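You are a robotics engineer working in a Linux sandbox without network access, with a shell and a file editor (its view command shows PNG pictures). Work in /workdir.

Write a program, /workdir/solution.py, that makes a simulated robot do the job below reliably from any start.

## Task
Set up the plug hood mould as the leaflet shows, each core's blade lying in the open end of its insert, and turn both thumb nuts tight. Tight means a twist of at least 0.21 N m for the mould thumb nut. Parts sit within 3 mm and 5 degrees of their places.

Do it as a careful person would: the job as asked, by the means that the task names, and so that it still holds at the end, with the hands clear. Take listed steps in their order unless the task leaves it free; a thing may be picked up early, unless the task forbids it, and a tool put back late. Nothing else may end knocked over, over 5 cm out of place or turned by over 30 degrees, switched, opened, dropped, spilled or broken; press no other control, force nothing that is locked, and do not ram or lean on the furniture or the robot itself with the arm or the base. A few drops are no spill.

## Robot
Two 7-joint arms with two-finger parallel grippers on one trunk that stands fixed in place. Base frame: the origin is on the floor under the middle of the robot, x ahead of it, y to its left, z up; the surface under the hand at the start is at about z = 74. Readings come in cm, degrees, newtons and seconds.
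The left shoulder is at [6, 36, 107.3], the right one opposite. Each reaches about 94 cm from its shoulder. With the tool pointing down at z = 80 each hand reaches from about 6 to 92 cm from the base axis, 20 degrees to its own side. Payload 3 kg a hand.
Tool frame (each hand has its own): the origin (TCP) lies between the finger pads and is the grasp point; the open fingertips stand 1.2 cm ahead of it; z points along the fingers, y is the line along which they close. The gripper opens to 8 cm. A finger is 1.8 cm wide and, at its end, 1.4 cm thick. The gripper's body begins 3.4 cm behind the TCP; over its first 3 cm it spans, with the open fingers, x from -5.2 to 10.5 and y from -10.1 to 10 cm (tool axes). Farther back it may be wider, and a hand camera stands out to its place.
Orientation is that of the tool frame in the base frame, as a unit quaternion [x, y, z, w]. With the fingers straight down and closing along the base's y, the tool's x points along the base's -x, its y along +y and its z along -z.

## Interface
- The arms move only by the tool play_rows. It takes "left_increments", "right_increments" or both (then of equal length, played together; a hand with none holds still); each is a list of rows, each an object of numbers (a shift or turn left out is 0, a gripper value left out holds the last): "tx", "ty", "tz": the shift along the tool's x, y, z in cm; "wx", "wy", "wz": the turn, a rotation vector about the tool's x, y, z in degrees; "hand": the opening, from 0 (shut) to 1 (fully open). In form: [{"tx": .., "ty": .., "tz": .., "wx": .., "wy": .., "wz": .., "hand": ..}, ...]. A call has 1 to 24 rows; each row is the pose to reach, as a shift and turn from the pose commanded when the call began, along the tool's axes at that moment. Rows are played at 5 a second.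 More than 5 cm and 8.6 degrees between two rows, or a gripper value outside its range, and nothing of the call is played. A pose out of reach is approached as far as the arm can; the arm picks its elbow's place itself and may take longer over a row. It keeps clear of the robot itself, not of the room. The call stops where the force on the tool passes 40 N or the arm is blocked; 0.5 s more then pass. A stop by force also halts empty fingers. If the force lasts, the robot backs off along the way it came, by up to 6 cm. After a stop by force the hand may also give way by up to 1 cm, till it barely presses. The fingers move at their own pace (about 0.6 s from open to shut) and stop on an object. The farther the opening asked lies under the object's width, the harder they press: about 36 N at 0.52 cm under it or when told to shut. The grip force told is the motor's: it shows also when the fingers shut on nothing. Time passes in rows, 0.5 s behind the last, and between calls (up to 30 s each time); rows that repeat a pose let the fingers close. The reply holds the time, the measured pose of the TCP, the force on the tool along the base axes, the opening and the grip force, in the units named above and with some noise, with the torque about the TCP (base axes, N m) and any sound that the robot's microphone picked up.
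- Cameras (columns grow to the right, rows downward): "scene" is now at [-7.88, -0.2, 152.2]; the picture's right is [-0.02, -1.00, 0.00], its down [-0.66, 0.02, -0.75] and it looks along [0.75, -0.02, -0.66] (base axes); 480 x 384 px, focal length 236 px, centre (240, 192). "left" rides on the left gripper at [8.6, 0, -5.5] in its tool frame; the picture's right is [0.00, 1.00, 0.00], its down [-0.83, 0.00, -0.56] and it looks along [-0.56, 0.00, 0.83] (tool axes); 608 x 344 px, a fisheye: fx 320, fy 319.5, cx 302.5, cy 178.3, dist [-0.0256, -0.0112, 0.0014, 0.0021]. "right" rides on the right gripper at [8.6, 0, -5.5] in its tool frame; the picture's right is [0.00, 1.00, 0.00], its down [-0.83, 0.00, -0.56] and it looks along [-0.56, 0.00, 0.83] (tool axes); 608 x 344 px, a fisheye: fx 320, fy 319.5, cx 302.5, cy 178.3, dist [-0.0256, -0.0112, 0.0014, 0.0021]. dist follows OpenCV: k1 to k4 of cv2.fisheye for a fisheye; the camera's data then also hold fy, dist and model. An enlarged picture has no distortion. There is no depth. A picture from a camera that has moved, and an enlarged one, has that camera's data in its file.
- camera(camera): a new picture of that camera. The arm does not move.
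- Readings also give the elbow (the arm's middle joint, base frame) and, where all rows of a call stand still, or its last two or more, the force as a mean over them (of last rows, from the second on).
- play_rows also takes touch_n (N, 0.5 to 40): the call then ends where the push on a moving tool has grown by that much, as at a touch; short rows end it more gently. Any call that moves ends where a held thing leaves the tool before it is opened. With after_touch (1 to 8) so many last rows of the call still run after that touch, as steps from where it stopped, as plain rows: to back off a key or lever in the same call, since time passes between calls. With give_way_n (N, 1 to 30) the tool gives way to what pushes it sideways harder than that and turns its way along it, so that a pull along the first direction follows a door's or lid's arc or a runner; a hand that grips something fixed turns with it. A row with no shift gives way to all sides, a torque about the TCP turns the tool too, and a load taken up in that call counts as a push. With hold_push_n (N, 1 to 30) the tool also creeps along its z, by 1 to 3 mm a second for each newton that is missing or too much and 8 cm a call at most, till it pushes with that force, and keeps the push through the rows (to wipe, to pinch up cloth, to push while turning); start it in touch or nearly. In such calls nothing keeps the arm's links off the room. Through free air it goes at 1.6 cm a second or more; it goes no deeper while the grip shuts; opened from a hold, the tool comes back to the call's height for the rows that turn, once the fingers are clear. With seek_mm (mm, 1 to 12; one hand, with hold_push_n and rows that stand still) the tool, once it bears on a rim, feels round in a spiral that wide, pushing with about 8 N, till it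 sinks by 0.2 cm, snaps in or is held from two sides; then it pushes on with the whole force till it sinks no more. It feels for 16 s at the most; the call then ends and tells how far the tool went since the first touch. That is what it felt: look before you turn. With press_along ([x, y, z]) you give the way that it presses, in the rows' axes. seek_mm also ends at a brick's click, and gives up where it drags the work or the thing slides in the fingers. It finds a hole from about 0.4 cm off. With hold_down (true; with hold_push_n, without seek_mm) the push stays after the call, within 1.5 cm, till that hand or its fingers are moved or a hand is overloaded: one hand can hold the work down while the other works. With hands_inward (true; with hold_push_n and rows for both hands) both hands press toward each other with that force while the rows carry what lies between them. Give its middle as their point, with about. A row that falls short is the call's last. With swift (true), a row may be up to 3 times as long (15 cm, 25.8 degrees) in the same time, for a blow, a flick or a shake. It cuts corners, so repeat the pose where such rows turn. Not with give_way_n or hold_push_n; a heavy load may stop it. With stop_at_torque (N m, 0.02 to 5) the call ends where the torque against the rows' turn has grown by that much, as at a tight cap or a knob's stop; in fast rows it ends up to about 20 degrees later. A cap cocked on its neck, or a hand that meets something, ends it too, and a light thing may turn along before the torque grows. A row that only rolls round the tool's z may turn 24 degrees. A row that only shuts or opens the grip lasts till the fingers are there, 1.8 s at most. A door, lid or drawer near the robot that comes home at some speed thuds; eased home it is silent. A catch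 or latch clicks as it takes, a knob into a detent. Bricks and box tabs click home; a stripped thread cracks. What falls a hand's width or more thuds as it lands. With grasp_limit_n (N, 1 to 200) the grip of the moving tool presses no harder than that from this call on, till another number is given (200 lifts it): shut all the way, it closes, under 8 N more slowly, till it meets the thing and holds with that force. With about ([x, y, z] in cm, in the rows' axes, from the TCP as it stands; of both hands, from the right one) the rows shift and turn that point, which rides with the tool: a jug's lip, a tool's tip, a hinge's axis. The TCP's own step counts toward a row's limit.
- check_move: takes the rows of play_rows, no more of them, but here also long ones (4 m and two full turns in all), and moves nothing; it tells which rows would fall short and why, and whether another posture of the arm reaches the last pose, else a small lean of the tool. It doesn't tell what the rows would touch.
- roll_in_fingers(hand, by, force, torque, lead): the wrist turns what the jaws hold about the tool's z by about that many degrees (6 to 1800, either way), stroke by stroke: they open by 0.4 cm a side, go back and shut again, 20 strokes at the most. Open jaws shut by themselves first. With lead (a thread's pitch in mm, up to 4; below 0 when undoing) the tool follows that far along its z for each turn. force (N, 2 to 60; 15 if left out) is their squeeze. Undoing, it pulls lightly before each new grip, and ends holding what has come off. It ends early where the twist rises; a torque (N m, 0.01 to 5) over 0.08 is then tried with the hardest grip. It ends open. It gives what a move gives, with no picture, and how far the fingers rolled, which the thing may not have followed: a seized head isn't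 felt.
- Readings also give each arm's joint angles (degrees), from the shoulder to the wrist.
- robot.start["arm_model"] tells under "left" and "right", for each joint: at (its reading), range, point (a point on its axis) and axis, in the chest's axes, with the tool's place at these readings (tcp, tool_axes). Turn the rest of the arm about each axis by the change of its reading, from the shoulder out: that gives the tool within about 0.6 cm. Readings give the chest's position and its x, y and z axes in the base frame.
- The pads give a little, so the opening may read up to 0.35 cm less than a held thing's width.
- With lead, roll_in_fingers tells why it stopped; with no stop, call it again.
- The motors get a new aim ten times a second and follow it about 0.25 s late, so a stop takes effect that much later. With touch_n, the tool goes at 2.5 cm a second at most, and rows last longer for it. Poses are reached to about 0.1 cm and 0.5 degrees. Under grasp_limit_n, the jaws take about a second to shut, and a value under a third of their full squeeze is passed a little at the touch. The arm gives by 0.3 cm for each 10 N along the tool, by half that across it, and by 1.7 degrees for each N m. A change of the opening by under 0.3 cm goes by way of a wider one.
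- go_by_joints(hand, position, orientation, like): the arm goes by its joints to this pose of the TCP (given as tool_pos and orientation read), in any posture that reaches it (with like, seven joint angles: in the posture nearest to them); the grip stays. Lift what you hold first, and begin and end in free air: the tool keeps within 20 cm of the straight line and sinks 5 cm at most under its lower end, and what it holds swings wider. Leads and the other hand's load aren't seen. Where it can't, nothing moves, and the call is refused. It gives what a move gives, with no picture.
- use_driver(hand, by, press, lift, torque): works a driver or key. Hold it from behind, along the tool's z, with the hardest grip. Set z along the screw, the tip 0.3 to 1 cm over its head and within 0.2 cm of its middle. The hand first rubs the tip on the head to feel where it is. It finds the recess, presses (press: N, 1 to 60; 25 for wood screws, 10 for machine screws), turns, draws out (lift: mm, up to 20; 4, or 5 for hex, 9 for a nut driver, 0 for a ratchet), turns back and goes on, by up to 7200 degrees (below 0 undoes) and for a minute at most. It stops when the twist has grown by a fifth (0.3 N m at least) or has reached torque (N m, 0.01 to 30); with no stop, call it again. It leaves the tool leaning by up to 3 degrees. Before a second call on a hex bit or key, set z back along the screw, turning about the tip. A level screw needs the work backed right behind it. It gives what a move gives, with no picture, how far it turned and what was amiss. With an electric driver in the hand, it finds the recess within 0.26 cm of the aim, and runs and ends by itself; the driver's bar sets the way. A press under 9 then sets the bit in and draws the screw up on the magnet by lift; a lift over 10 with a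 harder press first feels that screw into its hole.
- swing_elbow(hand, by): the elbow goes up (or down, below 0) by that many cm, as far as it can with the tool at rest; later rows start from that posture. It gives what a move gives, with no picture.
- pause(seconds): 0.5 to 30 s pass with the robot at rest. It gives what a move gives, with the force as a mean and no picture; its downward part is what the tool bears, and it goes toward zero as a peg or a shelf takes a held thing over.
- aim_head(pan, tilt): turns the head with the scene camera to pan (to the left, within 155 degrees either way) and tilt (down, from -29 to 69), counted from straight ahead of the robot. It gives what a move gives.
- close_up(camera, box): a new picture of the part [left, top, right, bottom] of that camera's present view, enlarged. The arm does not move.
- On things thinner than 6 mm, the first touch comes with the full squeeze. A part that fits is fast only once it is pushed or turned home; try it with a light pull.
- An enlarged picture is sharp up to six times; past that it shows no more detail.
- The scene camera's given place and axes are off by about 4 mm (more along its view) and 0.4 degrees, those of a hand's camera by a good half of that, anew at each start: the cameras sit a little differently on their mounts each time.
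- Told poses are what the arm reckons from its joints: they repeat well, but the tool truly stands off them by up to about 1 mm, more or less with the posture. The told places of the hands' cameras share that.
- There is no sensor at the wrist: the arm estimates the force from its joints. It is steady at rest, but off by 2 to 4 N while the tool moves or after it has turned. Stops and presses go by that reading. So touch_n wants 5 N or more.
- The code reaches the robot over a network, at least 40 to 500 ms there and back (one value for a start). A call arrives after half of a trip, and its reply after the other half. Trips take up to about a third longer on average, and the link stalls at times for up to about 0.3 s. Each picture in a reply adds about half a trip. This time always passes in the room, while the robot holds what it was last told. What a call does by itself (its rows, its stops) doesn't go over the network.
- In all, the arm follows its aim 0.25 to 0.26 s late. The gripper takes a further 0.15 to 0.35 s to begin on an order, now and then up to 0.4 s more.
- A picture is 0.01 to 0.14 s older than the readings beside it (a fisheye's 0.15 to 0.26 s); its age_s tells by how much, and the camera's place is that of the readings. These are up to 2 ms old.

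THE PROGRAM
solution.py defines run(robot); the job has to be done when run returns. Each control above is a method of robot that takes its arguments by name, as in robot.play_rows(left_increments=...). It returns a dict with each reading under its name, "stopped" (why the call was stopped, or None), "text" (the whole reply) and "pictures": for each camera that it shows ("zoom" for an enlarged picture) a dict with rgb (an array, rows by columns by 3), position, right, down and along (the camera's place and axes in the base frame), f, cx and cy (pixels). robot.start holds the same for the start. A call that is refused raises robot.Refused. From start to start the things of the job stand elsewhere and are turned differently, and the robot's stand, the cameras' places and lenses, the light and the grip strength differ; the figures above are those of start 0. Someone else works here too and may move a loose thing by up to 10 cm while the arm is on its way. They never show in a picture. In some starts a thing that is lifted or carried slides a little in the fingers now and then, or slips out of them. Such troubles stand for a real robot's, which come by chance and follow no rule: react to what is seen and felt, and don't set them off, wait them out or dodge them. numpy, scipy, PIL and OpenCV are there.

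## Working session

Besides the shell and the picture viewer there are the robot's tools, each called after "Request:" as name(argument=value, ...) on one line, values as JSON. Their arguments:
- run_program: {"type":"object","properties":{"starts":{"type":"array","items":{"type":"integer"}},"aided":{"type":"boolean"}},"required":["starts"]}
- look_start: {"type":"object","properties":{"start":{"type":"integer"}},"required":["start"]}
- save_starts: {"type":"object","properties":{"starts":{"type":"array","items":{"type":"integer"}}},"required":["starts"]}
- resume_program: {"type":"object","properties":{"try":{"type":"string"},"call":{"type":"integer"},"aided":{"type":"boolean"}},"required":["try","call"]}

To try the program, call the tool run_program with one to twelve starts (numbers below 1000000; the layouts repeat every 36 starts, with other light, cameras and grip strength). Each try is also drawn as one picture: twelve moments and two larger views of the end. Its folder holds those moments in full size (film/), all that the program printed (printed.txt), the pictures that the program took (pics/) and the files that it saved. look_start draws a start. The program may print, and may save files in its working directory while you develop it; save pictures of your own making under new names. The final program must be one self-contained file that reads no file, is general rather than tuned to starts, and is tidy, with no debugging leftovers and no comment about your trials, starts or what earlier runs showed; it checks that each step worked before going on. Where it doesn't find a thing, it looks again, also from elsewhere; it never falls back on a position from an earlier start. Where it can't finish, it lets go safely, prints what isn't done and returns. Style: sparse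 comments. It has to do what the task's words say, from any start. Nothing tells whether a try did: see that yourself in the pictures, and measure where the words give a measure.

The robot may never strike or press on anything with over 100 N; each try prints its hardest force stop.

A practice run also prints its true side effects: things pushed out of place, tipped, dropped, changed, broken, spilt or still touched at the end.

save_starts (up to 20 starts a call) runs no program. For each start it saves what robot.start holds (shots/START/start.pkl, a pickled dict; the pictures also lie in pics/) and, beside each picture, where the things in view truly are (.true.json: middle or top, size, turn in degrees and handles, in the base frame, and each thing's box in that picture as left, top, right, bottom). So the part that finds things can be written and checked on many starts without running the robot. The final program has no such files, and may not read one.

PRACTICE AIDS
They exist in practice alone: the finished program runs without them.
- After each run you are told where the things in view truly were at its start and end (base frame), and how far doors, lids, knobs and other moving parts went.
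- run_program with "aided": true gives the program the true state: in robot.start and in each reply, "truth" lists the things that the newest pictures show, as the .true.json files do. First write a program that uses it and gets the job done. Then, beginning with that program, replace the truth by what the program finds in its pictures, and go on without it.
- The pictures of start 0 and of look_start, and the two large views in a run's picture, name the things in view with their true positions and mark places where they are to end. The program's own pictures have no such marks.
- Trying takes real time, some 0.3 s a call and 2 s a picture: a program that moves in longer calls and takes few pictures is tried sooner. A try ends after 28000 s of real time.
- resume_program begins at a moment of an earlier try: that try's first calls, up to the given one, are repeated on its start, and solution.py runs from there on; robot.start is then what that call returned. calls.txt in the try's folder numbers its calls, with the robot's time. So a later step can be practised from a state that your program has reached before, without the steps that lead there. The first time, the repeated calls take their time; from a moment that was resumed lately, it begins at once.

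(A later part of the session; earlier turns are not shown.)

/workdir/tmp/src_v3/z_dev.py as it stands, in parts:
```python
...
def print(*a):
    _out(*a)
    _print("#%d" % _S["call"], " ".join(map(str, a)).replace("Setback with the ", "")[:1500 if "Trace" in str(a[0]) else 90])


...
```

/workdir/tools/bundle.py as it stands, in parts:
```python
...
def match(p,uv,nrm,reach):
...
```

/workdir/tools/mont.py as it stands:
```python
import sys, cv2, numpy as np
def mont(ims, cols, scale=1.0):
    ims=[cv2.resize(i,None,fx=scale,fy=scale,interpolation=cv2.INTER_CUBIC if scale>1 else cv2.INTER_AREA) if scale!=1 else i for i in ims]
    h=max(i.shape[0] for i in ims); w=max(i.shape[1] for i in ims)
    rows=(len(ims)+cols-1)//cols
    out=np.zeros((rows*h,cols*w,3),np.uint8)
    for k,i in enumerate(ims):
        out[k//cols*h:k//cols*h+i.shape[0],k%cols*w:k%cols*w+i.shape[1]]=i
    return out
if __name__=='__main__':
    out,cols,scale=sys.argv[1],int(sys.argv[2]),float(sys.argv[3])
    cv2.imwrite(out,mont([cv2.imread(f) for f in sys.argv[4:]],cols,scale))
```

```bash
cd /workdir && python3 - <<'P'
import pickle
s,log=pickle.load(open('runs/021_start128/log.pkl','rb')); last=None
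for i in range(225,445):
    l=log[i]; t=[(t['name'][6:12],t['centre'],t['yaw']) for t in l[2].get('truth',[]) if 'plate' in t['name']]
    n=[(t['centre'],t['yaw']) for t in l[2].get('truth',[]) if 'nut' in t['name'] and t['centre'][1]>0]
    if t!=last or 345<i<360: print(i+1,l[0],t,n,l[2].get('left_wrist_torque')); last=t
print(log[352][2]['text'][-600:])
P
python3 tools/mont.py tmp/a.png 3 0.8 runs/021_start128/v360_062_seat.jpg runs/021_start128/v388_063_seat.jpg runs/021_start138/v447*seat.jpg
```

```text
226 play_rows [('top pl', [64.3, -6.0, 78.2], -90.0)] [([82.0, 3.7, 74.8], 64.0)] [0.07, 0.27, 0.2]
283 play_rows [('top pl', [64.2, -6.0, 78.2], -90.0)] [([82.0, 3.7, 74.8], 64.0)] [0.22, 0.34, 0.2]
347 roll_in_fingers [('top pl', [64.2, -6.0, 78.2], -90.0)] [([64.2, 4.8, 79.8], 13.0)] [-0.22, -0.03, 0.01]
348 play_rows [('top pl', [64.2, -6.0, 78.2], -90.0)] [([64.2, 4.8, 79.8], 13.0)] [-0.24, 0.01, -0.09]
349 play_rows [('top pl', [64.2, -6.0, 78.2], -90.0)] [([64.2, 4.8, 79.8], 13.0)] [-0.42, -0.24, -0.04]
350 roll_in_fingers [('top pl', [64.2, -6.0, 78.2], -90.0)] [([64.1, 4.9, 79.8], 10.0)] [-0.28, -0.04, -0.08]
351 play_rows [('top pl', [64.2, -6.0, 78.2], -90.0)] [([64.1, 4.9, 79.8], 10.0)] [-0.19, -0.04, 0.05]
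352 play_rows [('top pl', [64.2, -6.0, 78.2], -90.0)] [([64.1, 4.9, 79.8], 10.0)] [-0.2, 0.05, -0.05]
353 roll_in_fingers [('top pl', [64.1, -5.9, 78.2], -90.0)] [([64.1, 4.9, 79.8], 8.0)] [-0.3, -0.09, -0.08]
354 play_rows [('top pl', [64.1, -5.9, 78.2], -90.0)] [([64.1, 4.9, 79.8], 8.0)] [0.04, -0.19, 0.02]
355 play_rows [('top pl', [64.1, -5.9, 78.2], -90.0)] [([64.1, 4.9, 79.8], 8.0)] [-0.23, -0.07, -0.01]
356 play_rows [('top pl', [64.1, -5.9, 78.2], -90.0)] [([64.0, 4.9, 79.8], 8.0)] [0.03, -0.21, -0.11]
357 play_rows [('top pl', [64.1, -5.9, 78.2], -90.0)] [([64.0, 4.9, 79.8], 8.0)] [-0.25, -0.07, 0.09]
358 play_rows [('top pl', [64.1, -5.9, 78.2], -90.0)] [([64.0, 4.9, 79.8], 8.0)] [-0.12, -0.06, -0.08]
359 play_rows [('top pl', [64.1, -5.9, 78.2], -90.0)] [([64.0, 4.9, 79.8], 8.0)] [-0.29, -0.12, -0.07]
360 close_up [('top pl', [64.1, -5.9, 78.2], -90.0)] [([64.0, 4.9, 79.8], 8.0)] None
378 play_rows [('top pl', [64.1, -5.8, 78.2], -90.0)] [([64.1, 5.0, 79.8], 4.0)] [-0.16, -0.13, -0.16]
399 play_rows [('top pl', [64.2, -5.8, 78.2], -90.0)] [([64.2, 5.1, 79.8], 3.0)] [-0.38, -0.05, 0.05]
407 play_rows [('top pl', [64.2, -5.7, 78.2], -90.0)] [([64.3, 5.1, 79.8], 2.0)] [-0.19, -0.06, -0.02]
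410 roll_in_fingers [('top pl', [64.1, -5.7, 78.2], -90.0)] [([64.2, 5.1, 79.8], 2.0)] [-0.28, -0.02, -0.07]
416 roll_in_fingers [('top pl', [64.0, -5.6, 78.2], -89.0)] [([63.9, 5.2, 79.8], 1.0)] [-0.02, 0.15, -0.06]
438 play_rows [('top pl', [64.1, -5.6, 78.2], -90.0)] [([64.2, 5.2, 79.8], 0.0)] [-0.07, -0.37, -0.2]
442 play_rows [('top pl', [65.1, -6.0, 78.2], -95.0)] [([66.1, 4.8, 79.8], -8.0)] [0.1, -0.22, -0.03]
ow: [33.3, 31.51, 124.62]
right_tool_pos: [36.06, -47.97, 106.15]
right_orientation: [0.001, 1.0, 0.0, -0.002]
right_contact_force: [4.3, -0.3, 0.7]
right_mean force: [3.99, -0.46, 0.49]
right_wrist_torque: [0.06, 0.1, -0.31]
right_gripper_width: 4.19
right_gripper_force: 0.1
right_joint angles: [3.9, -44.4, -23.7, 156.7, -17.9, 66.4, -6.0]
right_elbow: [-10.5, -40.4, 135.2]
chest position: [-0.0, -0.01, 107.3]
chest axes: [[1.0, 0.0, 0.0], [0.0, 1.0, 0.0], [0.0, 0.0, 1.0]]
head pan, tilt: [0.0, 46.0]
fingers rolled: 279.0
strokes: 8
stopped: the twist at the wrist rose to the torque asked for
```

View /workdir/tmp/a.png

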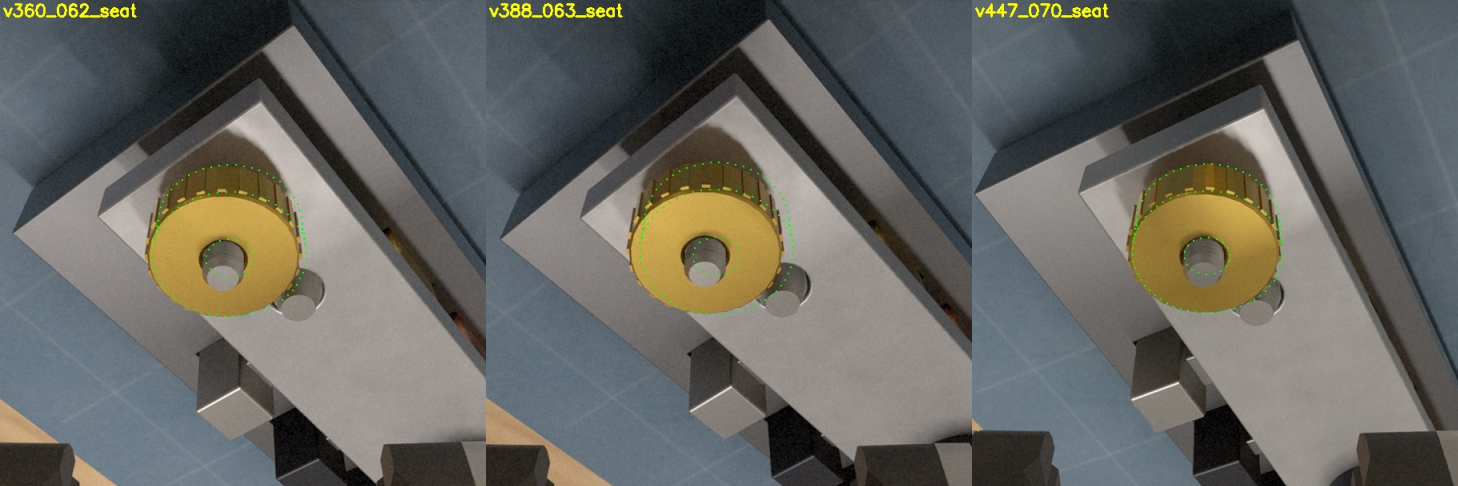

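```bash
cd /workdir && awk '/^#1[2-9][0-9]|^Setb/' runs/021_start114/trace.txt | grep -v "survey\|recover\|=====" | sed -E 's/(guide|top|sprue|thumb) [a-z]+\[[^}]*\};? ?//g' | cut -c1-400 | sed -n 4,28p; python3 - <<'P'
import pickle
s,log=pickle.load(open('runs/021_start114/log.pkl','rb')); last=None
for i in range(125,200):
    l=log[i]; t=[(t['name'][:4],t['centre'],t['yaw'],t['tilt']) for t in l[2].get('truth',[]) if 'core' in t['name'] and 48<t['centre'][0]<60]
    if t and t!=last: print(i+1,l[0],t); last=t
P
python3 tools/mont.py tmp/a.png 3 0.8 $(ls runs/021_start114/v1[4-8]*look.jpg | head -6)
```

```text
#123 plan wide core[ 52.55 -30.93  75.67] h15 t0 s0.66 e10.6 {0.05 -0.03 0.07 h0 T0} wide core@-5.4 -> Move(right c0.44 w1.6 hc0.0 open3.8/2.8 pick y15 l0 end y0 l0 SEAT sl0 at[0.  0.  2.6]) (0.1s) 
#123 plan wide core[ 62.87 -30.17  75.67] h119 t0 s0.64 e10.7 {0.07 0.03 0.07 h-0 T0} wide core@-5.4 -> Move(right c0.71 w1.6 hc0.0 open3.8/2.8 pick y-61 l0 end y-180 l0 SEAT sl0 at[0.  0.  2.6]) (0.1s) 
#127 look [wide core[ 52.4  -30.92  75.69] h15 t0 s0.75 e10.4 {-0.10 -0.02 0.09 h0 T0}; wide core[ 52.4  -30.93  75.7 ] h15 t180 s0.62 e7.3 {WRONG -0.10 -0.03 0.10 h0 T0}; wide core[ 50.25 -29.64  75.69] h104 t0 s0.46 e5.5 {WRONG -2.25 1.26 0.09 h89 T0}] v127_021_look.jpg
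#127 inspect right wide core[ 52.55 -30.93  75.67] h15 t0 s0.66 e10.6 {0.05 -0.03 0.07 h0 T0} -> wide core[ 52.4  -30.92  75.69] h15 t0 s0.75 e10.4 {-0.10 -0.02 0.09 h0 T0} (0.6s) 
#127 plan wide core[ 52.4  -30.92  75.69] h15 t0 s0.75 e10.4 {-0.10 -0.02 0.09 h0 T0} wide core@-5.4 -> Move(right c0.14 w1.6 hc0.0 open3.8/2.8 pick y15 l0 end y0 l0 SEAT sl0 at[0.  0.  2.6]) (0.1s) 
Setback with the wide core: stopped in row 9 (right hand): the held thing left the tool; the commanded pose is now the measured one
#144 found [slim core[ 39.09 -31.04  75.67] h-109 t0 s0.78 e14.3 {0.09 -0.14 0.07 h-0 T0}; wide core[ 62.87 -30.17  75.67] h119 t0 s0.64 e10.7 {0.07 0.03 0.07 h-0 T0}; wide core[ 54.76 -25.53  75.08] h57 t26 s0.68 e11.6 {0.06 -0.03 0.08 h0 T26}; slim core[88.98 26.65 75.67] h-175 t0 s0.30 e1.9 {WRONG 36.08 49.85 0.87 h80 T90}] 
#144 plan wide core[ 62.87 -30.17  75.67] h119 t0 s0.64 e10.7 {0.07 0.03 0.07 h-0 T0} wide core@-5.4 -> Move(right c0.71 w1.6 hc0.0 open3.8/2.8 pick y-61 l0 end y-180 l0 SEAT sl0 at[0.  0.  2.6]) (0.1s) 
#144 plan wide core[ 54.76 -25.53  75.08] h57 t26 s0.68 e11.6 {0.06 -0.03 0.08 h0 T26} wide core@-5.4 -> Move(right c1.21 w1.6 hc0.0 open3.8/2.8 pick y57 l18 end y0 l8 SEAT sl0 at[0.  0.  2.6]) (0.1s) 
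#146 look [wide core[ 62.81 -30.18  75.67] h119 t0 s0.74 e11.6 {0.01 0.02 0.07 h-0 T0}; wide core[ 62.86 -30.26  75.68] h119 t180 s0.52 e7.7 {WRONG 0.06 -0.06 0.08 h0 T0}; wide core[ 63.04 -30.61  75.38] h119 t165 s0.52 e7.5 {WRONG 0.24 -0.41 -0.22 h0 T0}] v146_023_look.jpg
#146 inspect right wide core[ 62.87 -30.17  75.67] h119 t0 s0.64 e10.7 {0.07 0.03 0.07 h-0 T0} -> wide core[ 62.81 -30.18  75.67] h119 t0 s0.74 e11.6 {0.01 0.02 0.07 h-0 T0} (0.6s) 
#146 plan wide core[ 62.81 -30.18  75.67] h119 t0 s0.74 e11.6 {0.01 0.02 0.07 h-0 T0} wide core@-5.4 -> Move(right c0.30 w1.6 hc0.0 open3.8/2.8 pick y-61 l0 end y-180 l0 SEAT sl0 at[0.  0.  2.6]) (0.1s) 
#156 load [-0.04 -0.04  0.02 -0.05  0.42 -0.19] 0.758 slid [-0.02 -0.04  0.01 -0.11  1.23 -0.17] 0.762 wide core[ 62.2  -16.36  79.25] h1 t0 s0.76 e0.0 {-0.00 0.04 0.15 h-0 T0} v156_024_load.jpg
#156 aim [-0.08  0.1  -0.03 -0.15  0.03 -0.3 ] [ 0.89 57.48] v156_025_aim.jpg
#158 short [ 0.05 -0.02  0.05] [0. 0.] 
#161 seat wide core[ 62.13 -16.33  77.04] h0 t0 s0.81 e12.1 {-0.07 -0.03 0.04 h0 T0} [ 0.03 -0.04 -0.  ] [wide core[ 62.2  -16.34  78.07] h1 t6 s0.57 e7.8 {WRONG -0.00 -0.04 1.07 h1 T0}] v161_026_seat.jpg
#161 plan wide core[ 54.76 -25.53  75.08] h57 t26 s0.68 e11.6 {0.06 -0.03 0.08 h0 T26} wide core@5.4 -> Move(right c1.07 w1.6 hc0.0 open3.8/2.8 pick y57 l18 end y0 l8 SEAT sl0 at[0.  0.  2.6]) (0.1s) 
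#164 look [slim core[ 52.81 -23.24  74.86] h11 t90 s0.76 e13.7 {-0.09 -0.04 0.06 h0 T90}; wide core[ 54.69 -25.5   75.07] h57 t26 s0.76 e9.1 {-0.01 0.00 0.07 h0 T26}; wide core[ 52.83 -23.3   74.85] h10 t90 s0.63 e10.7 {WRONG -1.87 2.20 -0.15 h0 T26}] v164_027_look.jpg
#164 !! inspect right wide core[ 54.76 -25.53  75.08] h57 t26 s0.68 e11.6 {0.06 -0.03 0.08 h0 T26} SETBACK: the wide core is not where it was seen 
Setback with the wide core: the wide core is not where it was seen
#174 found [slim core[ 39.09 -31.03  75.67] h-109 t0 s0.79 e14.4 {0.09 -0.13 0.07 h-0 T0}; wide core[ 54.76 -25.53  75.08] h57 t26 s0.68 e11.5 {0.06 -0.03 0.08 h0 T26}; ] 
#174 plan wide core[ 54.76 -25.53  75.08] h57 t26 s0.68 e11.5 {0.06 -0.03 0.08 h0 T26} wide core@5.4 -> Move(right c1.52 w1.6 hc0.3 open3.8/2.8 pick y57 l18 end y0 l8 SEAT sl0 at[-0.1  0.   3.3]) (0.2s) 
#176 look [slim core[ 52.79 -23.23  74.86] h11 t90 s0.76 e13.9 {-0.11 -0.03 0.06 h0 T90}; wide core[ 52.81 -23.28  74.84] h10 t90 s0.64 e11.0 {WRONG -1.89 2.22 -0.16 h0 T26}; wide core[ 54.67 -25.49  75.07] h56 t26 s0.74 e8.9 {-0.03 0.01 0.07 h0 T26}] v176_029_look.jpg
#176 !! inspect right wide core[ 54.76 -25.53  75.08] h57 t26 s0.68 e11.5 {0.06 -0.03 0.08 h0 T26} SETBACK: the wide core is not where it was seen 
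Setback with the wide core: the wide core is not where it was seen
126 play_rows [('wide', [52.5, -30.9, 75.6], -75.0, 0), ('slim', [53.4, -25.8, 75.6], -80.0, 0)]
133 play_rows [('wide', [52.4, -30.9, 78.6], -75.0, 0), ('slim', [53.4, -25.8, 75.6], -80.0, 0)]
134 play_rows [('wide', [54.7, -25.5, 75.0], -33.0, 26), ('slim', [52.9, -23.2, 74.8], 15.0, 90)]
```

View /workdir/tmp/a.png

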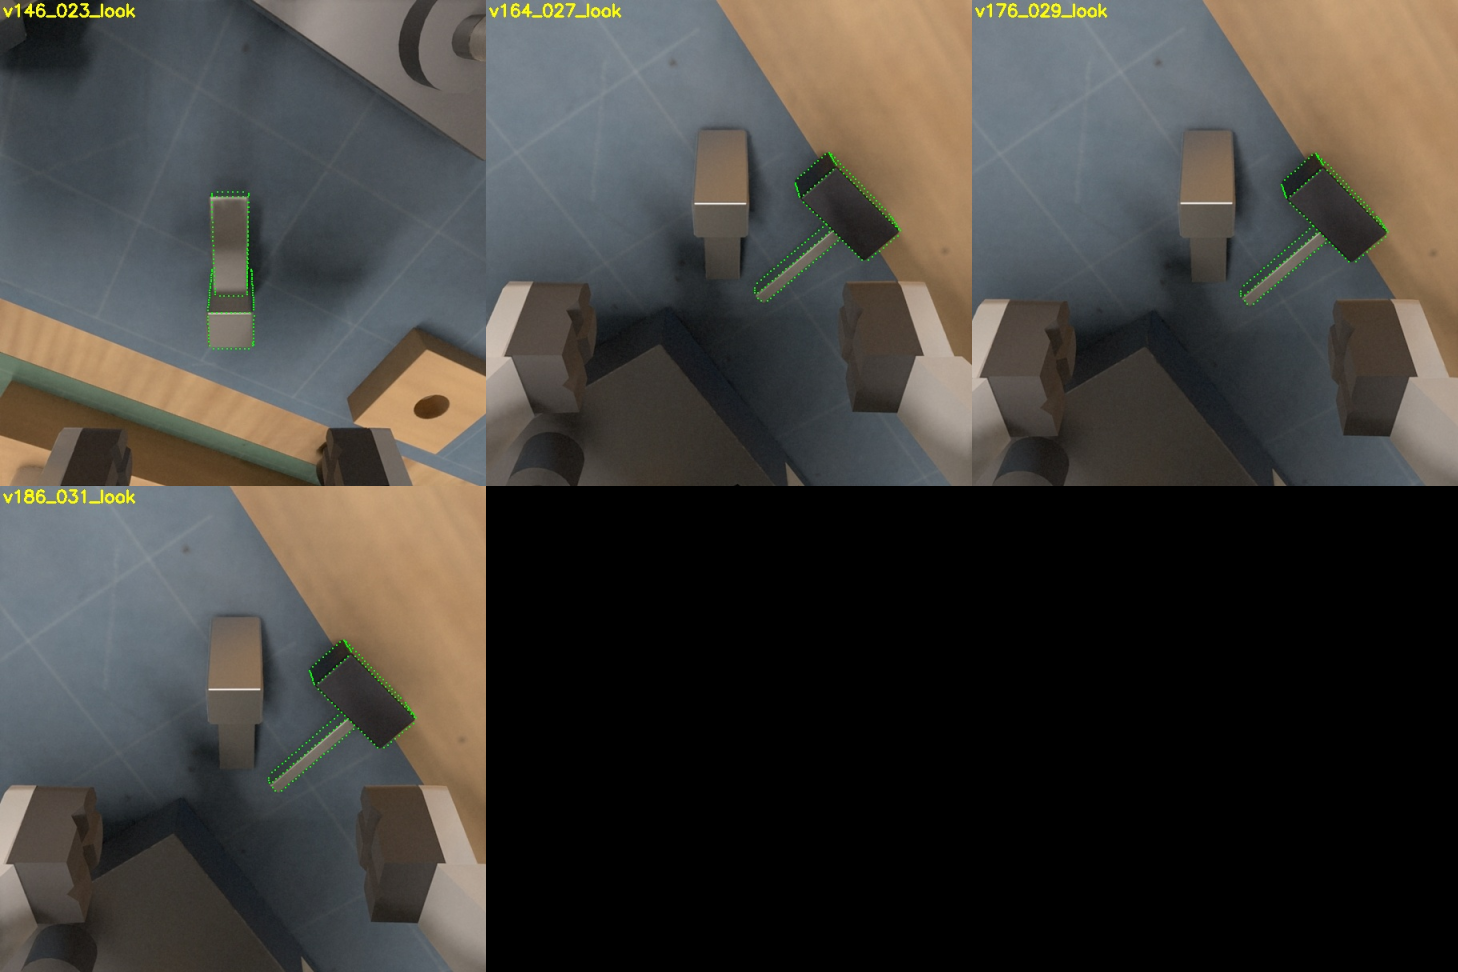

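```bash
cd /workdir && cat > tools/hist.py <<'P'
import pickle,sys,re
run,key,a,b=sys.argv[1],sys.argv[2],int(sys.argv[3]),int(sys.argv[4])
s,log=pickle.load(open('/workdir/runs/%s/log.pkl'%run,'rb')); seen=[]; E=[]
for i in range(a-1,min(b,len(log))):
    for t in log[i][2].get('truth',[]):
        if key in t['name'] and 'block' not in t['name']:
            v=(t['centre'],t['yaw'],t['tilt'])
            if not any(sum(abs(x-y) for x,y in zip(v[0],w[0]))<.45 and abs(v[2]-w[2])<6 for w in seen): seen.append(v); E.append((i+1,0,'  T%d %s y%d t%d'%(i+1,*v)))
last=None
for l in open('/workdir/runs/%s/trace.txt'%run):
    m=re.match(r'#(\d+) (plan|inspect|!! inspect|found|search)',l)
    if m: n=int(m[1])
    elif l.startswith('   .'): n=int(l.split()[0][1:]); continue
    elif not l.startswith('Setb'): continue
    if not a<=n<=b: continue
    l=re.sub(r' ?\{(WRONG)?[^}]*\}',lambda m:'X' if m[1] else '',l.strip())
    if 'found' in l: l='#%d found '%n+'; '.join(x for x in l.split('found [')[1].split('; ') if key.split()[0] in x)
    l=re.sub(r'(brass insert|copper insert|wide core|slim core|guide pin|top plate|sprue bush|thumb nut)',lambda m:m[1].split()[0][:3],l).replace('Setback with the','SB')
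    l=re.sub(r'(\d\.\d)\d',r'\1',re.sub(r' +',' ',l))
    k=re.sub(r'#\d+|\([\d.]+s\)','',l)
    if k not in [e[3] for e in E[-4:] if len(e)>3]: E.append((n,1,l[:210],k))
for e in sorted(E,key=lambda e:e[:2]): print(e[2])
P
python3 tools/hist.py 021_start129 "guide pin" 155 345
```

```text
  T155 [81.6, 25.3, 76.1] y-136 t0
  T155 [70.2, -2.0, 76.1] y79 t0
#159 plan gui[81.7 25.3 76.1 ] h0 t0 s0.6 e4.4 gui@-8.2 -> Move(left c0.8 w1.2 hc0.2 open3.4/2.4 pick y-0 l0 end y-90 l0 SEAT sl0 at[0. 0. 3.3]) (1.0s)
#159 plan gui[70.2 -1.9 76.1 ] h0 t0 s0.4 e2.3 gui@-8.2 -> Move(right c0.8 w1.2 hc0.2 open3.4/2.4 pick y-180 l0 end y-75 l0 SEAT sl0 at[0. 0. 3.3]) (3.0s)
#161 inspect right gui[70.2 -1.9 76.1 ] h0 t0 s0.4 e2.3 -> gui[70.3 -2.0 76.0] h0 t0 s0.5 e2.9 (0.1s)
#161 plan gui[70.3 -2.0 76.0] h0 t0 s0.5 e2.9 gui@-8.2 -> Move(right c0.8 w1.2 hc0.2 open3.4/2.4 pick y180 l0 end y-75 l0 SEAT sl0 at[0. 0. 3.3]) (3.1s)
SB gui: the gui is not in the fingers
#177 found gui[81.7 25.3 76.1 ] h0 t0 s0.6 e4.4; gui[ 83.0 -41.4 77.5] h-97 t90 s0.4 e3.3X]
#177 plan gui[ 83.0 -41.4 77.5] h-97 t90 s0.4 e3.3X gui@-8.2 -> None (1.3s)
SB gui: no gui is within reach
#183 found gui[83.1 25.6 74.6 ] h15 t90 s0.4 e3.1X; gui[94.6 20.2 76.1 ] h0 t0 s0.5 e1.1X]
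#191 search gui [63.0 -0.9 74. ] -> True (1.4s)
#191 plan gui[59.1 -7.0 78.5 ] h-0 t0 s0.5 e1.1X gui@-8.2 -> Move(left c0.6 w1.2 hc0.2 open3.4/2.4 pick y30 l0 end y-90 l0 SEAT sl0 at[0. 0. 3.3]) (1.6s)
#193 inspect left gui[59.1 -7.0 78.5 ] h-0 t0 s0.5 e1.1X -> gui[58.9 -8.3 74.6] h90 t91 s0.7 e2.4X (0.2s)
#193 plan gui[58.9 -8.3 74.6] h90 t91 s0.7 e2.4X gui@-8.2 -> None (1.6s)
SB gui: no gui is within reach
#202 found gui[83.3 25.7 74.6 ] h-165 t90 s0.4 e3.2X]
#202 plan gui[83.3 25.7 74.6 ] h-165 t90 s0.4 e3.2X gui@-8.2 -> Move(left c5.8 w1.2 hc2.1 open3.4/2.4 pick y-165 l0 end y-90 l0 SHIFT sl0 at[0.4 0. 2.6]) (0.5s)
#205 inspect left gui[83.3 25.7 74.6 ] h-165 t90 s0.4 e3.2X -> gui[81.6 25.3 76.0] h0 t0 s0.7 e5.4 (0.1s)
#205 plan gui[81.6 25.3 76.0] h0 t0 s0.7 e5.4 gui@-8.2 -> Move(left c0.5 w1.2 hc0.2 open3.4/2.4 pick y-165 l0 end y-90 l0 SEAT sl0 at[0. 0. 3.3]) (0.9s)
#207 inspect left gui[81.6 25.3 76.0] h0 t0 s0.7 e5.4 -> gui[81.6 25.3 76.0] h0 t0 s0.7 e4.7 (0.1s)
#207 plan gui[81.6 25.3 76.0] h0 t0 s0.7 e4.7 gui@-8.2 -> Move(left c0.5 w1.2 hc0.2 open3.4/2.4 pick y-165 l0 end y-90 l0 SEAT sl0 at[0. 0. 3.3]) (0.9s)
  T213 [81.6, 25.3, 79.1] y-136 t0
  T214 [64.4, -9.3, 79.5] y-59 t0
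  T216 [64.3, -9.1, 78.7] y-60 t1
  T217 [64.4, -9.2, 77.5] y-59 t1
#220 plan gui[58.9 -8.3 74.6] h90 t91 s0.7 e2.4X gui@8.2 -> None (1.5s)
SB gui: no gui is within reach
#230 found 
#296 found gui[ 83.0 -41.4 77.5] h-97 t90 s0.4 e3.3X]
#296 plan gui[ 83.0 -41.4 77.5] h-97 t90 s0.4 e3.3X gui@8.2 -> None (1.2s)
#302 found gui[94.6 20.2 76.1 ] h0 t0 s0.5 e1.1X]
#302 plan gui[94.6 20.2 76.1 ] h0 t0 s0.5 e1.1X gui@8.2 -> None (1.7s)
SB gui: no gui is within reach
#308 found gui[ 86.2 -43.0 74.6 ] h-109 t90 s0.4 e2.1X]
#318 search gui [63.0 -0.9 74. ] -> True (2.4s)
#318 plan gui[70.2 -1.8 76.0] h-0 t0 s0.5 e3.2 gui@8.2 -> Move(left c0.8 w1.2 hc0.2 open3.4/2.4 pick y-0 l0 end y75 l0 SEAT sl0 at[0. 0. 3.3]) (3.1s)
#320 inspect left gui[70.2 -1.8 76.0] h-0 t0 s0.5 e3.2 -> gui[70.2 -1.7 76.0] h-0 t0 s0.6 e3.7 (0.1s)
#320 plan gui[70.2 -1.7 76.0] h-0 t0 s0.6 e3.7 gui@8.2 -> Move(left c0.8 w1.2 hc0.2 open3.4/2.4 pick y0 l0 end y75 l0 SEAT sl0 at[0. 0. 3.3]) (3.0s)
  T326 [70.2, -1.9, 79.1] y79 t1
  T327 [64.3, 7.1, 79.6] y153 t1
  T329 [64.3, 7.1, 78.8] y153 t1
  T330 [64.4, 7.2, 78.4] y153 t1
  T331 [64.3, 7.2, 77.5] y153 t1
#334 plan top[75. -0.9 74.8 ] h-0 t0 s0.8 e65.3 top@0.0 -> Move(left c2.0 w4.4 hc0.1 open6.6/5.6 pick y-90 l0 end y-90 l0 SEAT sl0 at[0. 0. 1.3]) (0.3s)
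#337 inspect left top[75. -0.9 74.8 ] h-0 t0 s0.8 e65.3 -> top[75.0 -0.9 74.8] h-0 t0 s0.8 e37.2 (0.6s)
#337 plan top[75.0 -0.9 74.8] h-0 t0 s0.8 e37.2 top@0.0 -> Move(left c1.6 w4.4 hc0.1 open6.6/5.6 pick y-90 l0 end y-90 l0 SEAT sl0 at[0. 0. 1.3]) (0.2s)
```

```bash
cd /workdir && python3 tools/hist.py 021_start132 "brass" 28 110;  python3 tools/hist.py 021_start134 "guide pin" 28 262; grep -B3 -A1 "40 N" runs/021_start134/trace.txt | cut -c1-150
```

```text
  T28 [50.3, 12.6, 75.0] y-77 t0
  T28 [66.9, 19.6, 75.0] y-86 t0
#30 found bra[50.3 12.6 74.9] h13 t0 s0.6 e10.9; bra[ 91.3 -41.1 74.9] h-22 t0 s0.8 e5.6X
#30 plan bra[50.3 12.6 74.9] h13 t0 s0.6 e10.9 bra@-5.4 -> Move(left c2.3 w4.0 hc0.6 open4.8/5.2 pick y-77 l0 end y-90 l0 SEAT sl0 at[0. 0. 2.1]) (0.5s)
#30 plan bra[ 91.3 -41.1 74.9] h-22 t0 s0.8 e5.6X bra@-5.4 -> None (6.0s)
#32 inspect left bra[50.3 12.6 74.9] h13 t0 s0.6 e10.9 -> bra[50.2 12.5 74.9] h14 t0 s0.7 e15.2 (0.9s)
#32 plan bra[50.2 12.5 74.9] h14 t0 s0.7 e15.2 bra@-5.4 -> Move(left c2.1 w4.0 hc0.6 open4.8/5.2 pick y-76 l0 end y-90 l0 SEAT sl0 at[0. 0. 2.1]) (0.5s)
  T38 [50.3, 12.6, 77.9] y-76 t0
  T39 [64.2, -6.4, 78.5] y-90 t0
  T41 [64.3, -6.3, 77.7] y-90 t0
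  T42 [64.3, -6.4, 76.4] y-90 t0
#45 plan bra[ 91.3 -41.1 74.9] h-22 t0 s0.8 e5.6X bra@5.4 -> None (5.4s)
SB bra: no bra is within reach
#54 found bra[ 89.5 -40.4 74.9] h-22 t0 s0.8 e5.3X
#54 plan bra[ 89.5 -40.4 74.9] h-22 t0 s0.8 e5.3X bra@5.4 -> None (6.3s)
#60 found bra[ 92.5 -41.6 74.9] h-22 t0 s0.8 e5.4X
#68 search bra [62.9 -0.9 73.9] -> True (5.0s)
#68 plan bra[66.8 19.6 74.9] h-177 t180 s0.5 e3.8X bra@5.4 -> Move(left c7.4 w4.0 hc0.8 open6.2/5.2 pick y93 l45 end y-180 l38 SHIFT sl0 at[ 0. 1.1 -0.1]) (1.6s)
#71 inspect left bra[66.8 19.6 74.9] h-177 t180 s0.5 e3.8X -> bra[66.8 19.7 74.9] h4 t0 s0.7 e16.3 (0.5s)
#71 plan bra[66.8 19.7 74.9] h4 t0 s0.7 e16.3 bra@5.4 -> Move(left c1.6 w4.0 hc0.6 open6.2/5.2 pick y-86 l0 end y-90 l0 SEAT sl0 at[0. 0. 2.1]) (0.1s)
#74 inspect left bra[66.8 19.7 74.9] h4 t0 s0.7 e16.3 -> bra[66.8 19.6 74.9] h4 t0 s0.7 e14.6 (0.5s)
#74 plan bra[66.8 19.6 74.9] h4 t0 s0.7 e14.6 bra@5.4 -> Move(left c1.2 w4.0 hc0.6 open6.2/5.2 pick y-86 l0 end y-90 l0 SEAT sl0 at[0. 0. 2.1]) (0.1s)
  T80 [66.9, 19.6, 77.9] y-86 t0
  T81 [64.3, 4.4, 78.4] y-90 t0
  T83 [64.3, 4.5, 77.8] y-90 t0
  T84 [64.3, 4.4, 76.4] y-90 t0
#87 plan cop[71.2 25.1 74.9] h-7 t0 s0.7 e12.1 cop@-1.8 -> Move(left c1.2 w4.0 hc0.6 open6.2/5.2 pick y-97 l0 end y-90 l0 SEAT sl0 at[0. 0. 2.1]) (0.1s)
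#87 plan cop[56.3 14.6 74.9] h4 t0 s0.6 e10.7 cop@-1.8 -> Move(left c1.2 w4.0 hc0.6 open6.2/5.2 pick y-86 l0 end y-90 l0 SEAT sl0 at[0. 0. 2.1]) (0.2s)
#89 inspect left cop[56.3 14.6 74.9] h4 t0 s0.6 e10.7 -> cop[56.3 14.6 74.9] h4 t0 s0.7 e14.7 (0.6s)
#89 plan cop[56.3 14.6 74.9] h4 t0 s0.7 e14.7 cop@-1.8 -> Move(left c1.2 w4.0 hc0.6 open6.2/5.2 pick y-86 l0 end y-90 l0 SEAT sl0 at[0. 0. 2.1]) (0.2s)
#102 plan cop[71.2 25.1 74.9] h-7 t0 s0.7 e12.1 cop@1.8 -> Move(left c1.4 w4.0 hc0.6 open6.2/5.2 pick y-97 l0 end y-90 l0 SEAT sl0 at[0. 0. 2.1]) (0.1s)
#104 inspect left cop[71.2 25.1 74.9] h-7 t0 s0.7 e12.1 -> cop[71.2 25.1 74.9] h-7 t0 s0.7 e13.6 (0.7s)
#104 plan cop[71.2 25.1 74.9] h-7 t0 s0.7 e13.6 cop@1.8 -> Move(left c1.4 w4.0 hc0.6 open6.2/5.2 pick y-97 l0 end y-90 l0 SEAT sl0 at[0. 0. 2.1]) (0.1s)
  T28 [53.3, 14.7, 76.1] y-18 t0
  T28 [84.7, 3.6, 76.1] y10 t0
#30 found gui[84.6 3.5 76.0] h0 t0 s0.6 e4.1; gui[53.4 14.7 76.0] h0 t0 s0.6 e4.1]
#30 plan bra[46.0 17.3 74.9] h15 t0 s0.6 e13.3 bra@-5.4 -> Move(left c1.8 w4.0 hc0.6 open6.2/5.2 pick y-75 l0 end y-91 l0 SEAT sl0 at[0. 0. 2.1]) (0.3s)
#30 plan bra[64.6 16.5 74.9] h-80 t0 s0.5 e10.7 bra@-5.4 -> Move(left c3.2 w2.4 hc0.2 open4.6/3.6 pick y-80 l0 end y-75 l0 SHIFT sl0 at[0. 0. 1.6]) (0.9s)
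#32 inspect left bra[46.0 17.3 74.9] h15 t0 s0.6 e13.3 -> bra[45.8 17.2 74.9] h15 t0 s0.7 e15.7 (0.8s)
#32 plan bra[45.8 17.2 74.9] h15 t0 s0.7 e15.7 bra@-5.4 -> Move(left c1.7 w4.0 hc0.6 open6.2/5.2 pick y-75 l0 end y-91 l0 SEAT sl0 at[0. 0. 2.1]) (0.3s)
#46 plan bra[64.6 16.5 74.9] h-80 t0 s0.5 e10.7 bra@5.4 -> Move(left c3.1 w2.4 hc0.2 open4.6/3.6 pick y-80 l0 end y-75 l0 SHIFT sl0 at[0. 0. 1.6]) (1.0s)
#48 inspect left bra[64.6 16.5 74.9] h-80 t0 s0.5 e10.7 -> bra[64.5 16.5 74.9] h-82 t0 s0.7 e14.2 (0.7s)
#48 plan bra[64.5 16.5 74.9] h-82 t0 s0.7 e14.2 bra@5.4 -> Move(left c3.1 w2.4 hc0.2 open4.6/3.6 pick y-82 l0 end y-75 l0 SHIFT sl0 at[0. 0. 1.6]) (1.0s)
#60 plan bra[43.0 7.2 74.9] h-75 t0 s0.0 e0.0 bra@5.4 -> Move(left c1.5 w4.0 hc0.6 open6.2/5.2 pick y-165 l0 end y-91 l0 SEAT sl0 at[0. 0. 2.1]) (0.2s)
#62 inspect left bra[43.0 7.2 74.9] h-75 t0 s0.0 e0.0 -> bra[43.0 7.3 74.9] h-75 t0 s0.6 e14.0 (0.6s)
#62 plan bra[43.0 7.3 74.9] h-75 t0 s0.6 e14.0 bra@5.4 -> Move(left c1.4 w4.0 hc0.6 open6.2/5.2 pick y-165 l0 end y-91 l0 SEAT sl0 at[0. 0. 2.1]) (0.2s)
#75 plan cop[67.6 24.9 74.9] h-41 t0 s0.7 e14.6 cop@-1.8 -> Move(left c1.3 w4.0 hc0.6 open6.2/5.2 pick y-131 l0 end y-91 l0 SEAT sl0 at[0. 0. 2.1]) (0.1s)
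#75 plan cop[59.1 17.6 74.9] h-124 t0 s0.7 e13.9 cop@-1.8 -> Move(left c2.0 w4.0 hc0.6 open6.2/5.2 pick y146 l0 end y-91 l0 SEAT sl0 at[0. 0. 2.1]) (0.3s)
#77 inspect left cop[67.6 24.9 74.9] h-41 t0 s0.7 e14.6 -> cop[67.5 24.9 74.9] h-43 t0 s0.7 e15.7 (0.5s)
#77 plan cop[67.5 24.9 74.9] h-43 t0 s0.7 e15.7 cop@-1.8 -> Move(left c1.3 w4.0 hc0.6 open6.2/5.2 pick y-133 l0 end y-91 l0 SEAT sl0 at[0. 0. 2.1]) (0.1s)
#92 plan cop[59.1 17.6 74.9] h-124 t0 s0.7 e13.9 cop@1.8 -> Move(right c1.8 w4.0 hc0.6 open6.2/5.2 pick y-34 l0 end y89 l0 SEAT sl0 at[0. 0. 2.1]) (0.3s)
#98 inspect right cop[59.1 17.6 74.9] h-124 t0 s0.7 e13.9 -> cop[58.9 17.5 74.9] h-125 t0 s0.7 e14.5 (0.5s)
#98 plan cop[58.9 17.5 74.9] h-125 t0 s0.7 e14.5 cop@1.8 -> Move(right c1.5 w4.0 hc0.6 open6.2/5.2 pick y-35 l0 end y89 l0 SEAT sl0 at[0. 0. 2.1]) (0.2s)
#113 plan wid[82.8 -6.7 75.5] h94 t0 s0.6 e10.4 wid@-5.4 -> Move(right c2.4 w1.6 hc0.7 open3.8/2.8 pick y-176 l8 end y89 l7 SEAT sl0 at[0. 0. 3.3]) (0.1s)
#113 plan wid[ 65.9 -23.0 75.5] h-23 t0 s0.6 e8.7 wid@-5.4 -> Move(right c0.5 w1.6 hc0.0 open3.8/2.8 pick y157 l0 end y179 l0 SEAT sl0 at[0. 0. 2.6]) (0.1s)
#115 inspect right wid[ 65.9 -23.0 75.5] h-23 t0 s0.6 e8.7 -> wid[ 66.1 -23.0 75.5] h-22 t0 s0.8 e15.4 (0.7s)
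#115 plan wid[ 66.1 -23.0 75.5] h-22 t0 s0.8 e15.4 wid@-5.4 -> Move(right c0.4 w1.6 hc0.0 open3.8/2.8 pick y158 l0 end y179 l0 SEAT sl0 at[0. 0. 2.6]) (0.2s)
#129 plan wid[82.8 -6.7 75.5] h94 t0 s0.6 e10.4 wid@5.4 -> Move(right c2.2 w1.6 hc0.7 open3.8/2.8 pick y-176 l8 end y89 l7 SEAT sl0 at[0. 0. 3.3]) (0.1s)
#131 inspect right wid[82.8 -6.7 75.5] h94 t0 s0.6 e10.4 -> wid[83. -6.5 75.5] h96 t0 s0.7 e10.4 (0.6s)
#131 plan wid[83. -6.5 75.5] h96 t0 s0.7 e10.4 wid@5.4 -> Move(right c2.5 w1.6 hc0.7 open3.8/2.8 pick y-174 l7 end y89 l7 SEAT sl0 at[0. 0. 3.3]) (0.1s)
#144 plan sli[ 43.8 -17. 75.5] h139 t0 s0.7 e12.4 sli@-1.8 -> Move(right c1.1 w1.6 hc0.0 open3.8/2.0 pick y139 l0 end y-1 l0 SEAT sl0 at[0. 0. 2.6]) (0.4s)
#144 plan sli[48.7 0.2 75.5] h-31 t0 s0.7 e10.8 sli@-1.8 -> Move(right c0.8 w1.6 hc0.0 open3.8/2.0 pick y149 l0 end y179 l0 SEAT sl0 at[0. 0. 2.6]) (0.3s)
#146 inspect right sli[48.7 0.2 75.5] h-31 t0 s0.7 e10.8 -> sli[48.6 0.1 75.5] h-31 t0 s0.8 e15.7 (0.6s)
#146 plan sli[48.6 0.1 75.5] h-31 t0 s0.8 e15.7 sli@-1.8 -> Move(right c0.7 w1.6 hc0.0 open3.8/2.0 pick y149 l0 end y179 l0 SEAT sl0 at[0. 0. 2.6]) (0.3s)
#159 plan sli[ 43.8 -17. 75.5] h139 t0 s0.7 e12.4 sli@1.8 -> Move(right c1.1 w1.6 hc0.0 open3.8/2.0 pick y139 l0 end y-1 l0 SEAT sl0 at[0. 0. 2.6]) (0.3s)
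#161 inspect right sli[ 43.8 -17. 75.5] h139 t0 s0.7 e12.4 -> sli[ 43.9 -17.0 75.5] h140 t0 s0.8 e12.7 (0.7s)
#161 plan sli[ 43.9 -17.0 75.5] h140 t0 s0.8 e12.7 sli@1.8 -> Move(right c1.0 w1.6 hc0.0 open3.8/2.0 pick y140 l0 end y-1 l0 SEAT sl0 at[0. 0. 2.6]) (0.3s)
#175 plan gui[84.6 3.5 76.0] h0 t0 s0.6 e4.1 gui@-8.2 -> Move(left c2.6 w1.2 hc0.0 open3.4/2.4 pick y-15 l23 end y-90 l23 SEAT sl0 at[0. 0. 2.8]) (0.3s)
#175 plan gui[53.4 14.7 76.0] h0 t0 s0.6 e4.1 gui@-8.2 -> Move(right c0.8 w1.2 hc0.2 open3.4/2.4 pick y0 l0 end y-75 l0 SEAT sl0 at[0. 0. 3.3]) (3.4s)
#177 !! inspect right gui[53.4 14.7 76.0] h0 t0 s0.6 e4.1 SETBACK: the gui is not where it was seen
SB gui: the gui is not where it was seen
#187 found gui[84.6 3.5 76.0] h0 t0 s0.6 e4.1; gui[ 86.1 -42.8 74.5] h89 t90 s0.4 e3.4X]
#187 plan gui[84.6 3.5 76.0] h0 t0 s0.6 e4.1 gui@-8.2 -> Move(left c2.6 w1.2 hc0.0 open3.4/2.4 pick y-15 l23 end y-90 l23 SEAT sl0 at[0. 0. 2.8]) (0.3s)
#187 plan gui[ 86.1 -42.8 74.5] h89 t90 s0.4 e3.4X gui@-8.2 -> None (2.2s)
#190 inspect left gui[84.6 3.5 76.0] h0 t0 s0.6 e4.1 -> gui[84.7 3.6 76.0] h0 t0 s0.7 e5.3 (0.1s)
#190 plan gui[84.7 3.6 76.0] h0 t0 s0.7 e5.3 gui@-8.2 -> Move(left c2.3 w1.2 hc0.0 open3.4/2.4 pick y-15 l23 end y-90 l23 SEAT sl0 at[0. 0. 2.8]) (0.3s)
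  T196 [84.7, 3.7, 79.0] y10 t0
  T197 [64.2, -9.1, 79.6] y-65 t0
  T200 [64.3, -9.1, 78.8] y-65 t0
  T201 [64.3, -9.2, 77.5] y-65 t0
#204 plan gui[ 86.1 -42.8 74.5] h89 t90 s0.4 e3.4X gui@8.2 -> None (2.2s)
SB gui: no gui is within reach
#213 found gui[53.4 14.7 76.0] h0 t0 s0.6 e4.3]
#213 plan gui[53.4 14.7 76.0] h0 t0 s0.6 e4.3 gui@8.2 -> Move(right c0.8 w1.2 hc0.2 open3.4/2.4 pick y0 l0 end y90 l0 SEAT sl0 at[0. 0. 3.3]) (2.8s)
#216 !! inspect right gui[53.4 14.7 76.0] h0 t0 s0.6 e4.3 SETBACK: the gui is not where it was seen
SB gui: the gui is not where it was seen
#225 found gui[63.1 -9.0 78.4] h0 t0 s0.5 e3.3X]
#236 search gui [53.4 14.7 83.5] -> True (3.6s)
#236 plan gui[73.3 0.7 77.6] h-180 t180 s0.5 e2.1X gui@8.2 -> Move(left c7.3 w1.2 hc1.5 open3.4/2.4 pick y-75 l45 end y-60 l38 SHIFT sl0 at[-0.5 0. 0.6]) (2.0s)
#240 !! inspect left gui[73.3 0.7 77.6] h-180 t180 s0.5 e2.1X SETBACK: the gui is not where it was seen
SB gui: the gui is not where it was seen
#249 found gui[54.2 14.9 74.5] h13 t90 s0.3 e3.1X]
#249 plan gui[54.2 14.9 74.5] h13 t90 s0.3 e3.1X gui@8.2 -> Move(right c9.6 w1.2 hc2.0 open3.4/2.4 pick y13 l30 end y0 l60 SHIFT sl0 at[0.8 0. 2.8]) (1.0s)
#252 inspect right gui[54.2 14.9 74.5] h13 t90 s0.3 e3.1X -> gui[53.4 14.7 76.0] h-0 t0 s0.7 e5.7 (0.1s)
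#252 plan gui[53.4 14.7 76.0] h-0 t0 s0.7 e5.7 gui@8.2 -> Move(right c0.5 w1.2 hc0.2 open3.4/2.4 pick y15 l0 end y90 l0 SEAT sl0 at[0. 0. 3.3]) (1.9s)
#255 inspect right gui[53.4 14.7 76.0] h-0 t0 s0.7 e5.7 -> gui[53.2 14.7 76.0] h0 t0 s0.5 e3.0 (0.1s)
#255 plan gui[53.2 14.7 76.0] h0 t0 s0.5 e3.0 gui@8.2 -> Move(right c0.5 w1.2 hc0.2 open3.4/2.4 pick y15 l0 end y90 l0 SEAT sl0 at[0. 0. 3.3]) (1.6s)
  T261 [53.3, 14.7, 79.1] y-18 t0
  T262 [64.3, 7.3, 79.5] y57 t0
   .87 play l n13 {'touch_n': 7} t174 [64.36, -2.66, 78.58] F [-1.3, -0.9, -1.5] w 3.99 37.1 q [22, 50, 14, 88, -16, 44, -48] stopped in row 8 (left h
   .88 play l n10 {'touch_n': 7} t177 [64.24, -2.72, 77.63] F [-0.6, -2.3, 2.8] w 3.99 36.7 q [22, 51, 14, 88, -16, 43, -48] 
#88 short [-0.06 -0.07 -0.08] [0. 0.] 
   .89 play l n1  t178 [64.27, -2.65, 77.59] F [-0.5, 1.5, 2.0] w 4.59 0.1 q [22, 51, 14, 88, -16, 43, -48] stopped in row 1 (left hand): the force on
   .90 play l n1  t179 [64.26, -2.69, 77.59] F [-0.3, 1.4, 0.8] w 5.18 0.1 q [22, 51, 14, 88, -16, 43, -48] 
```

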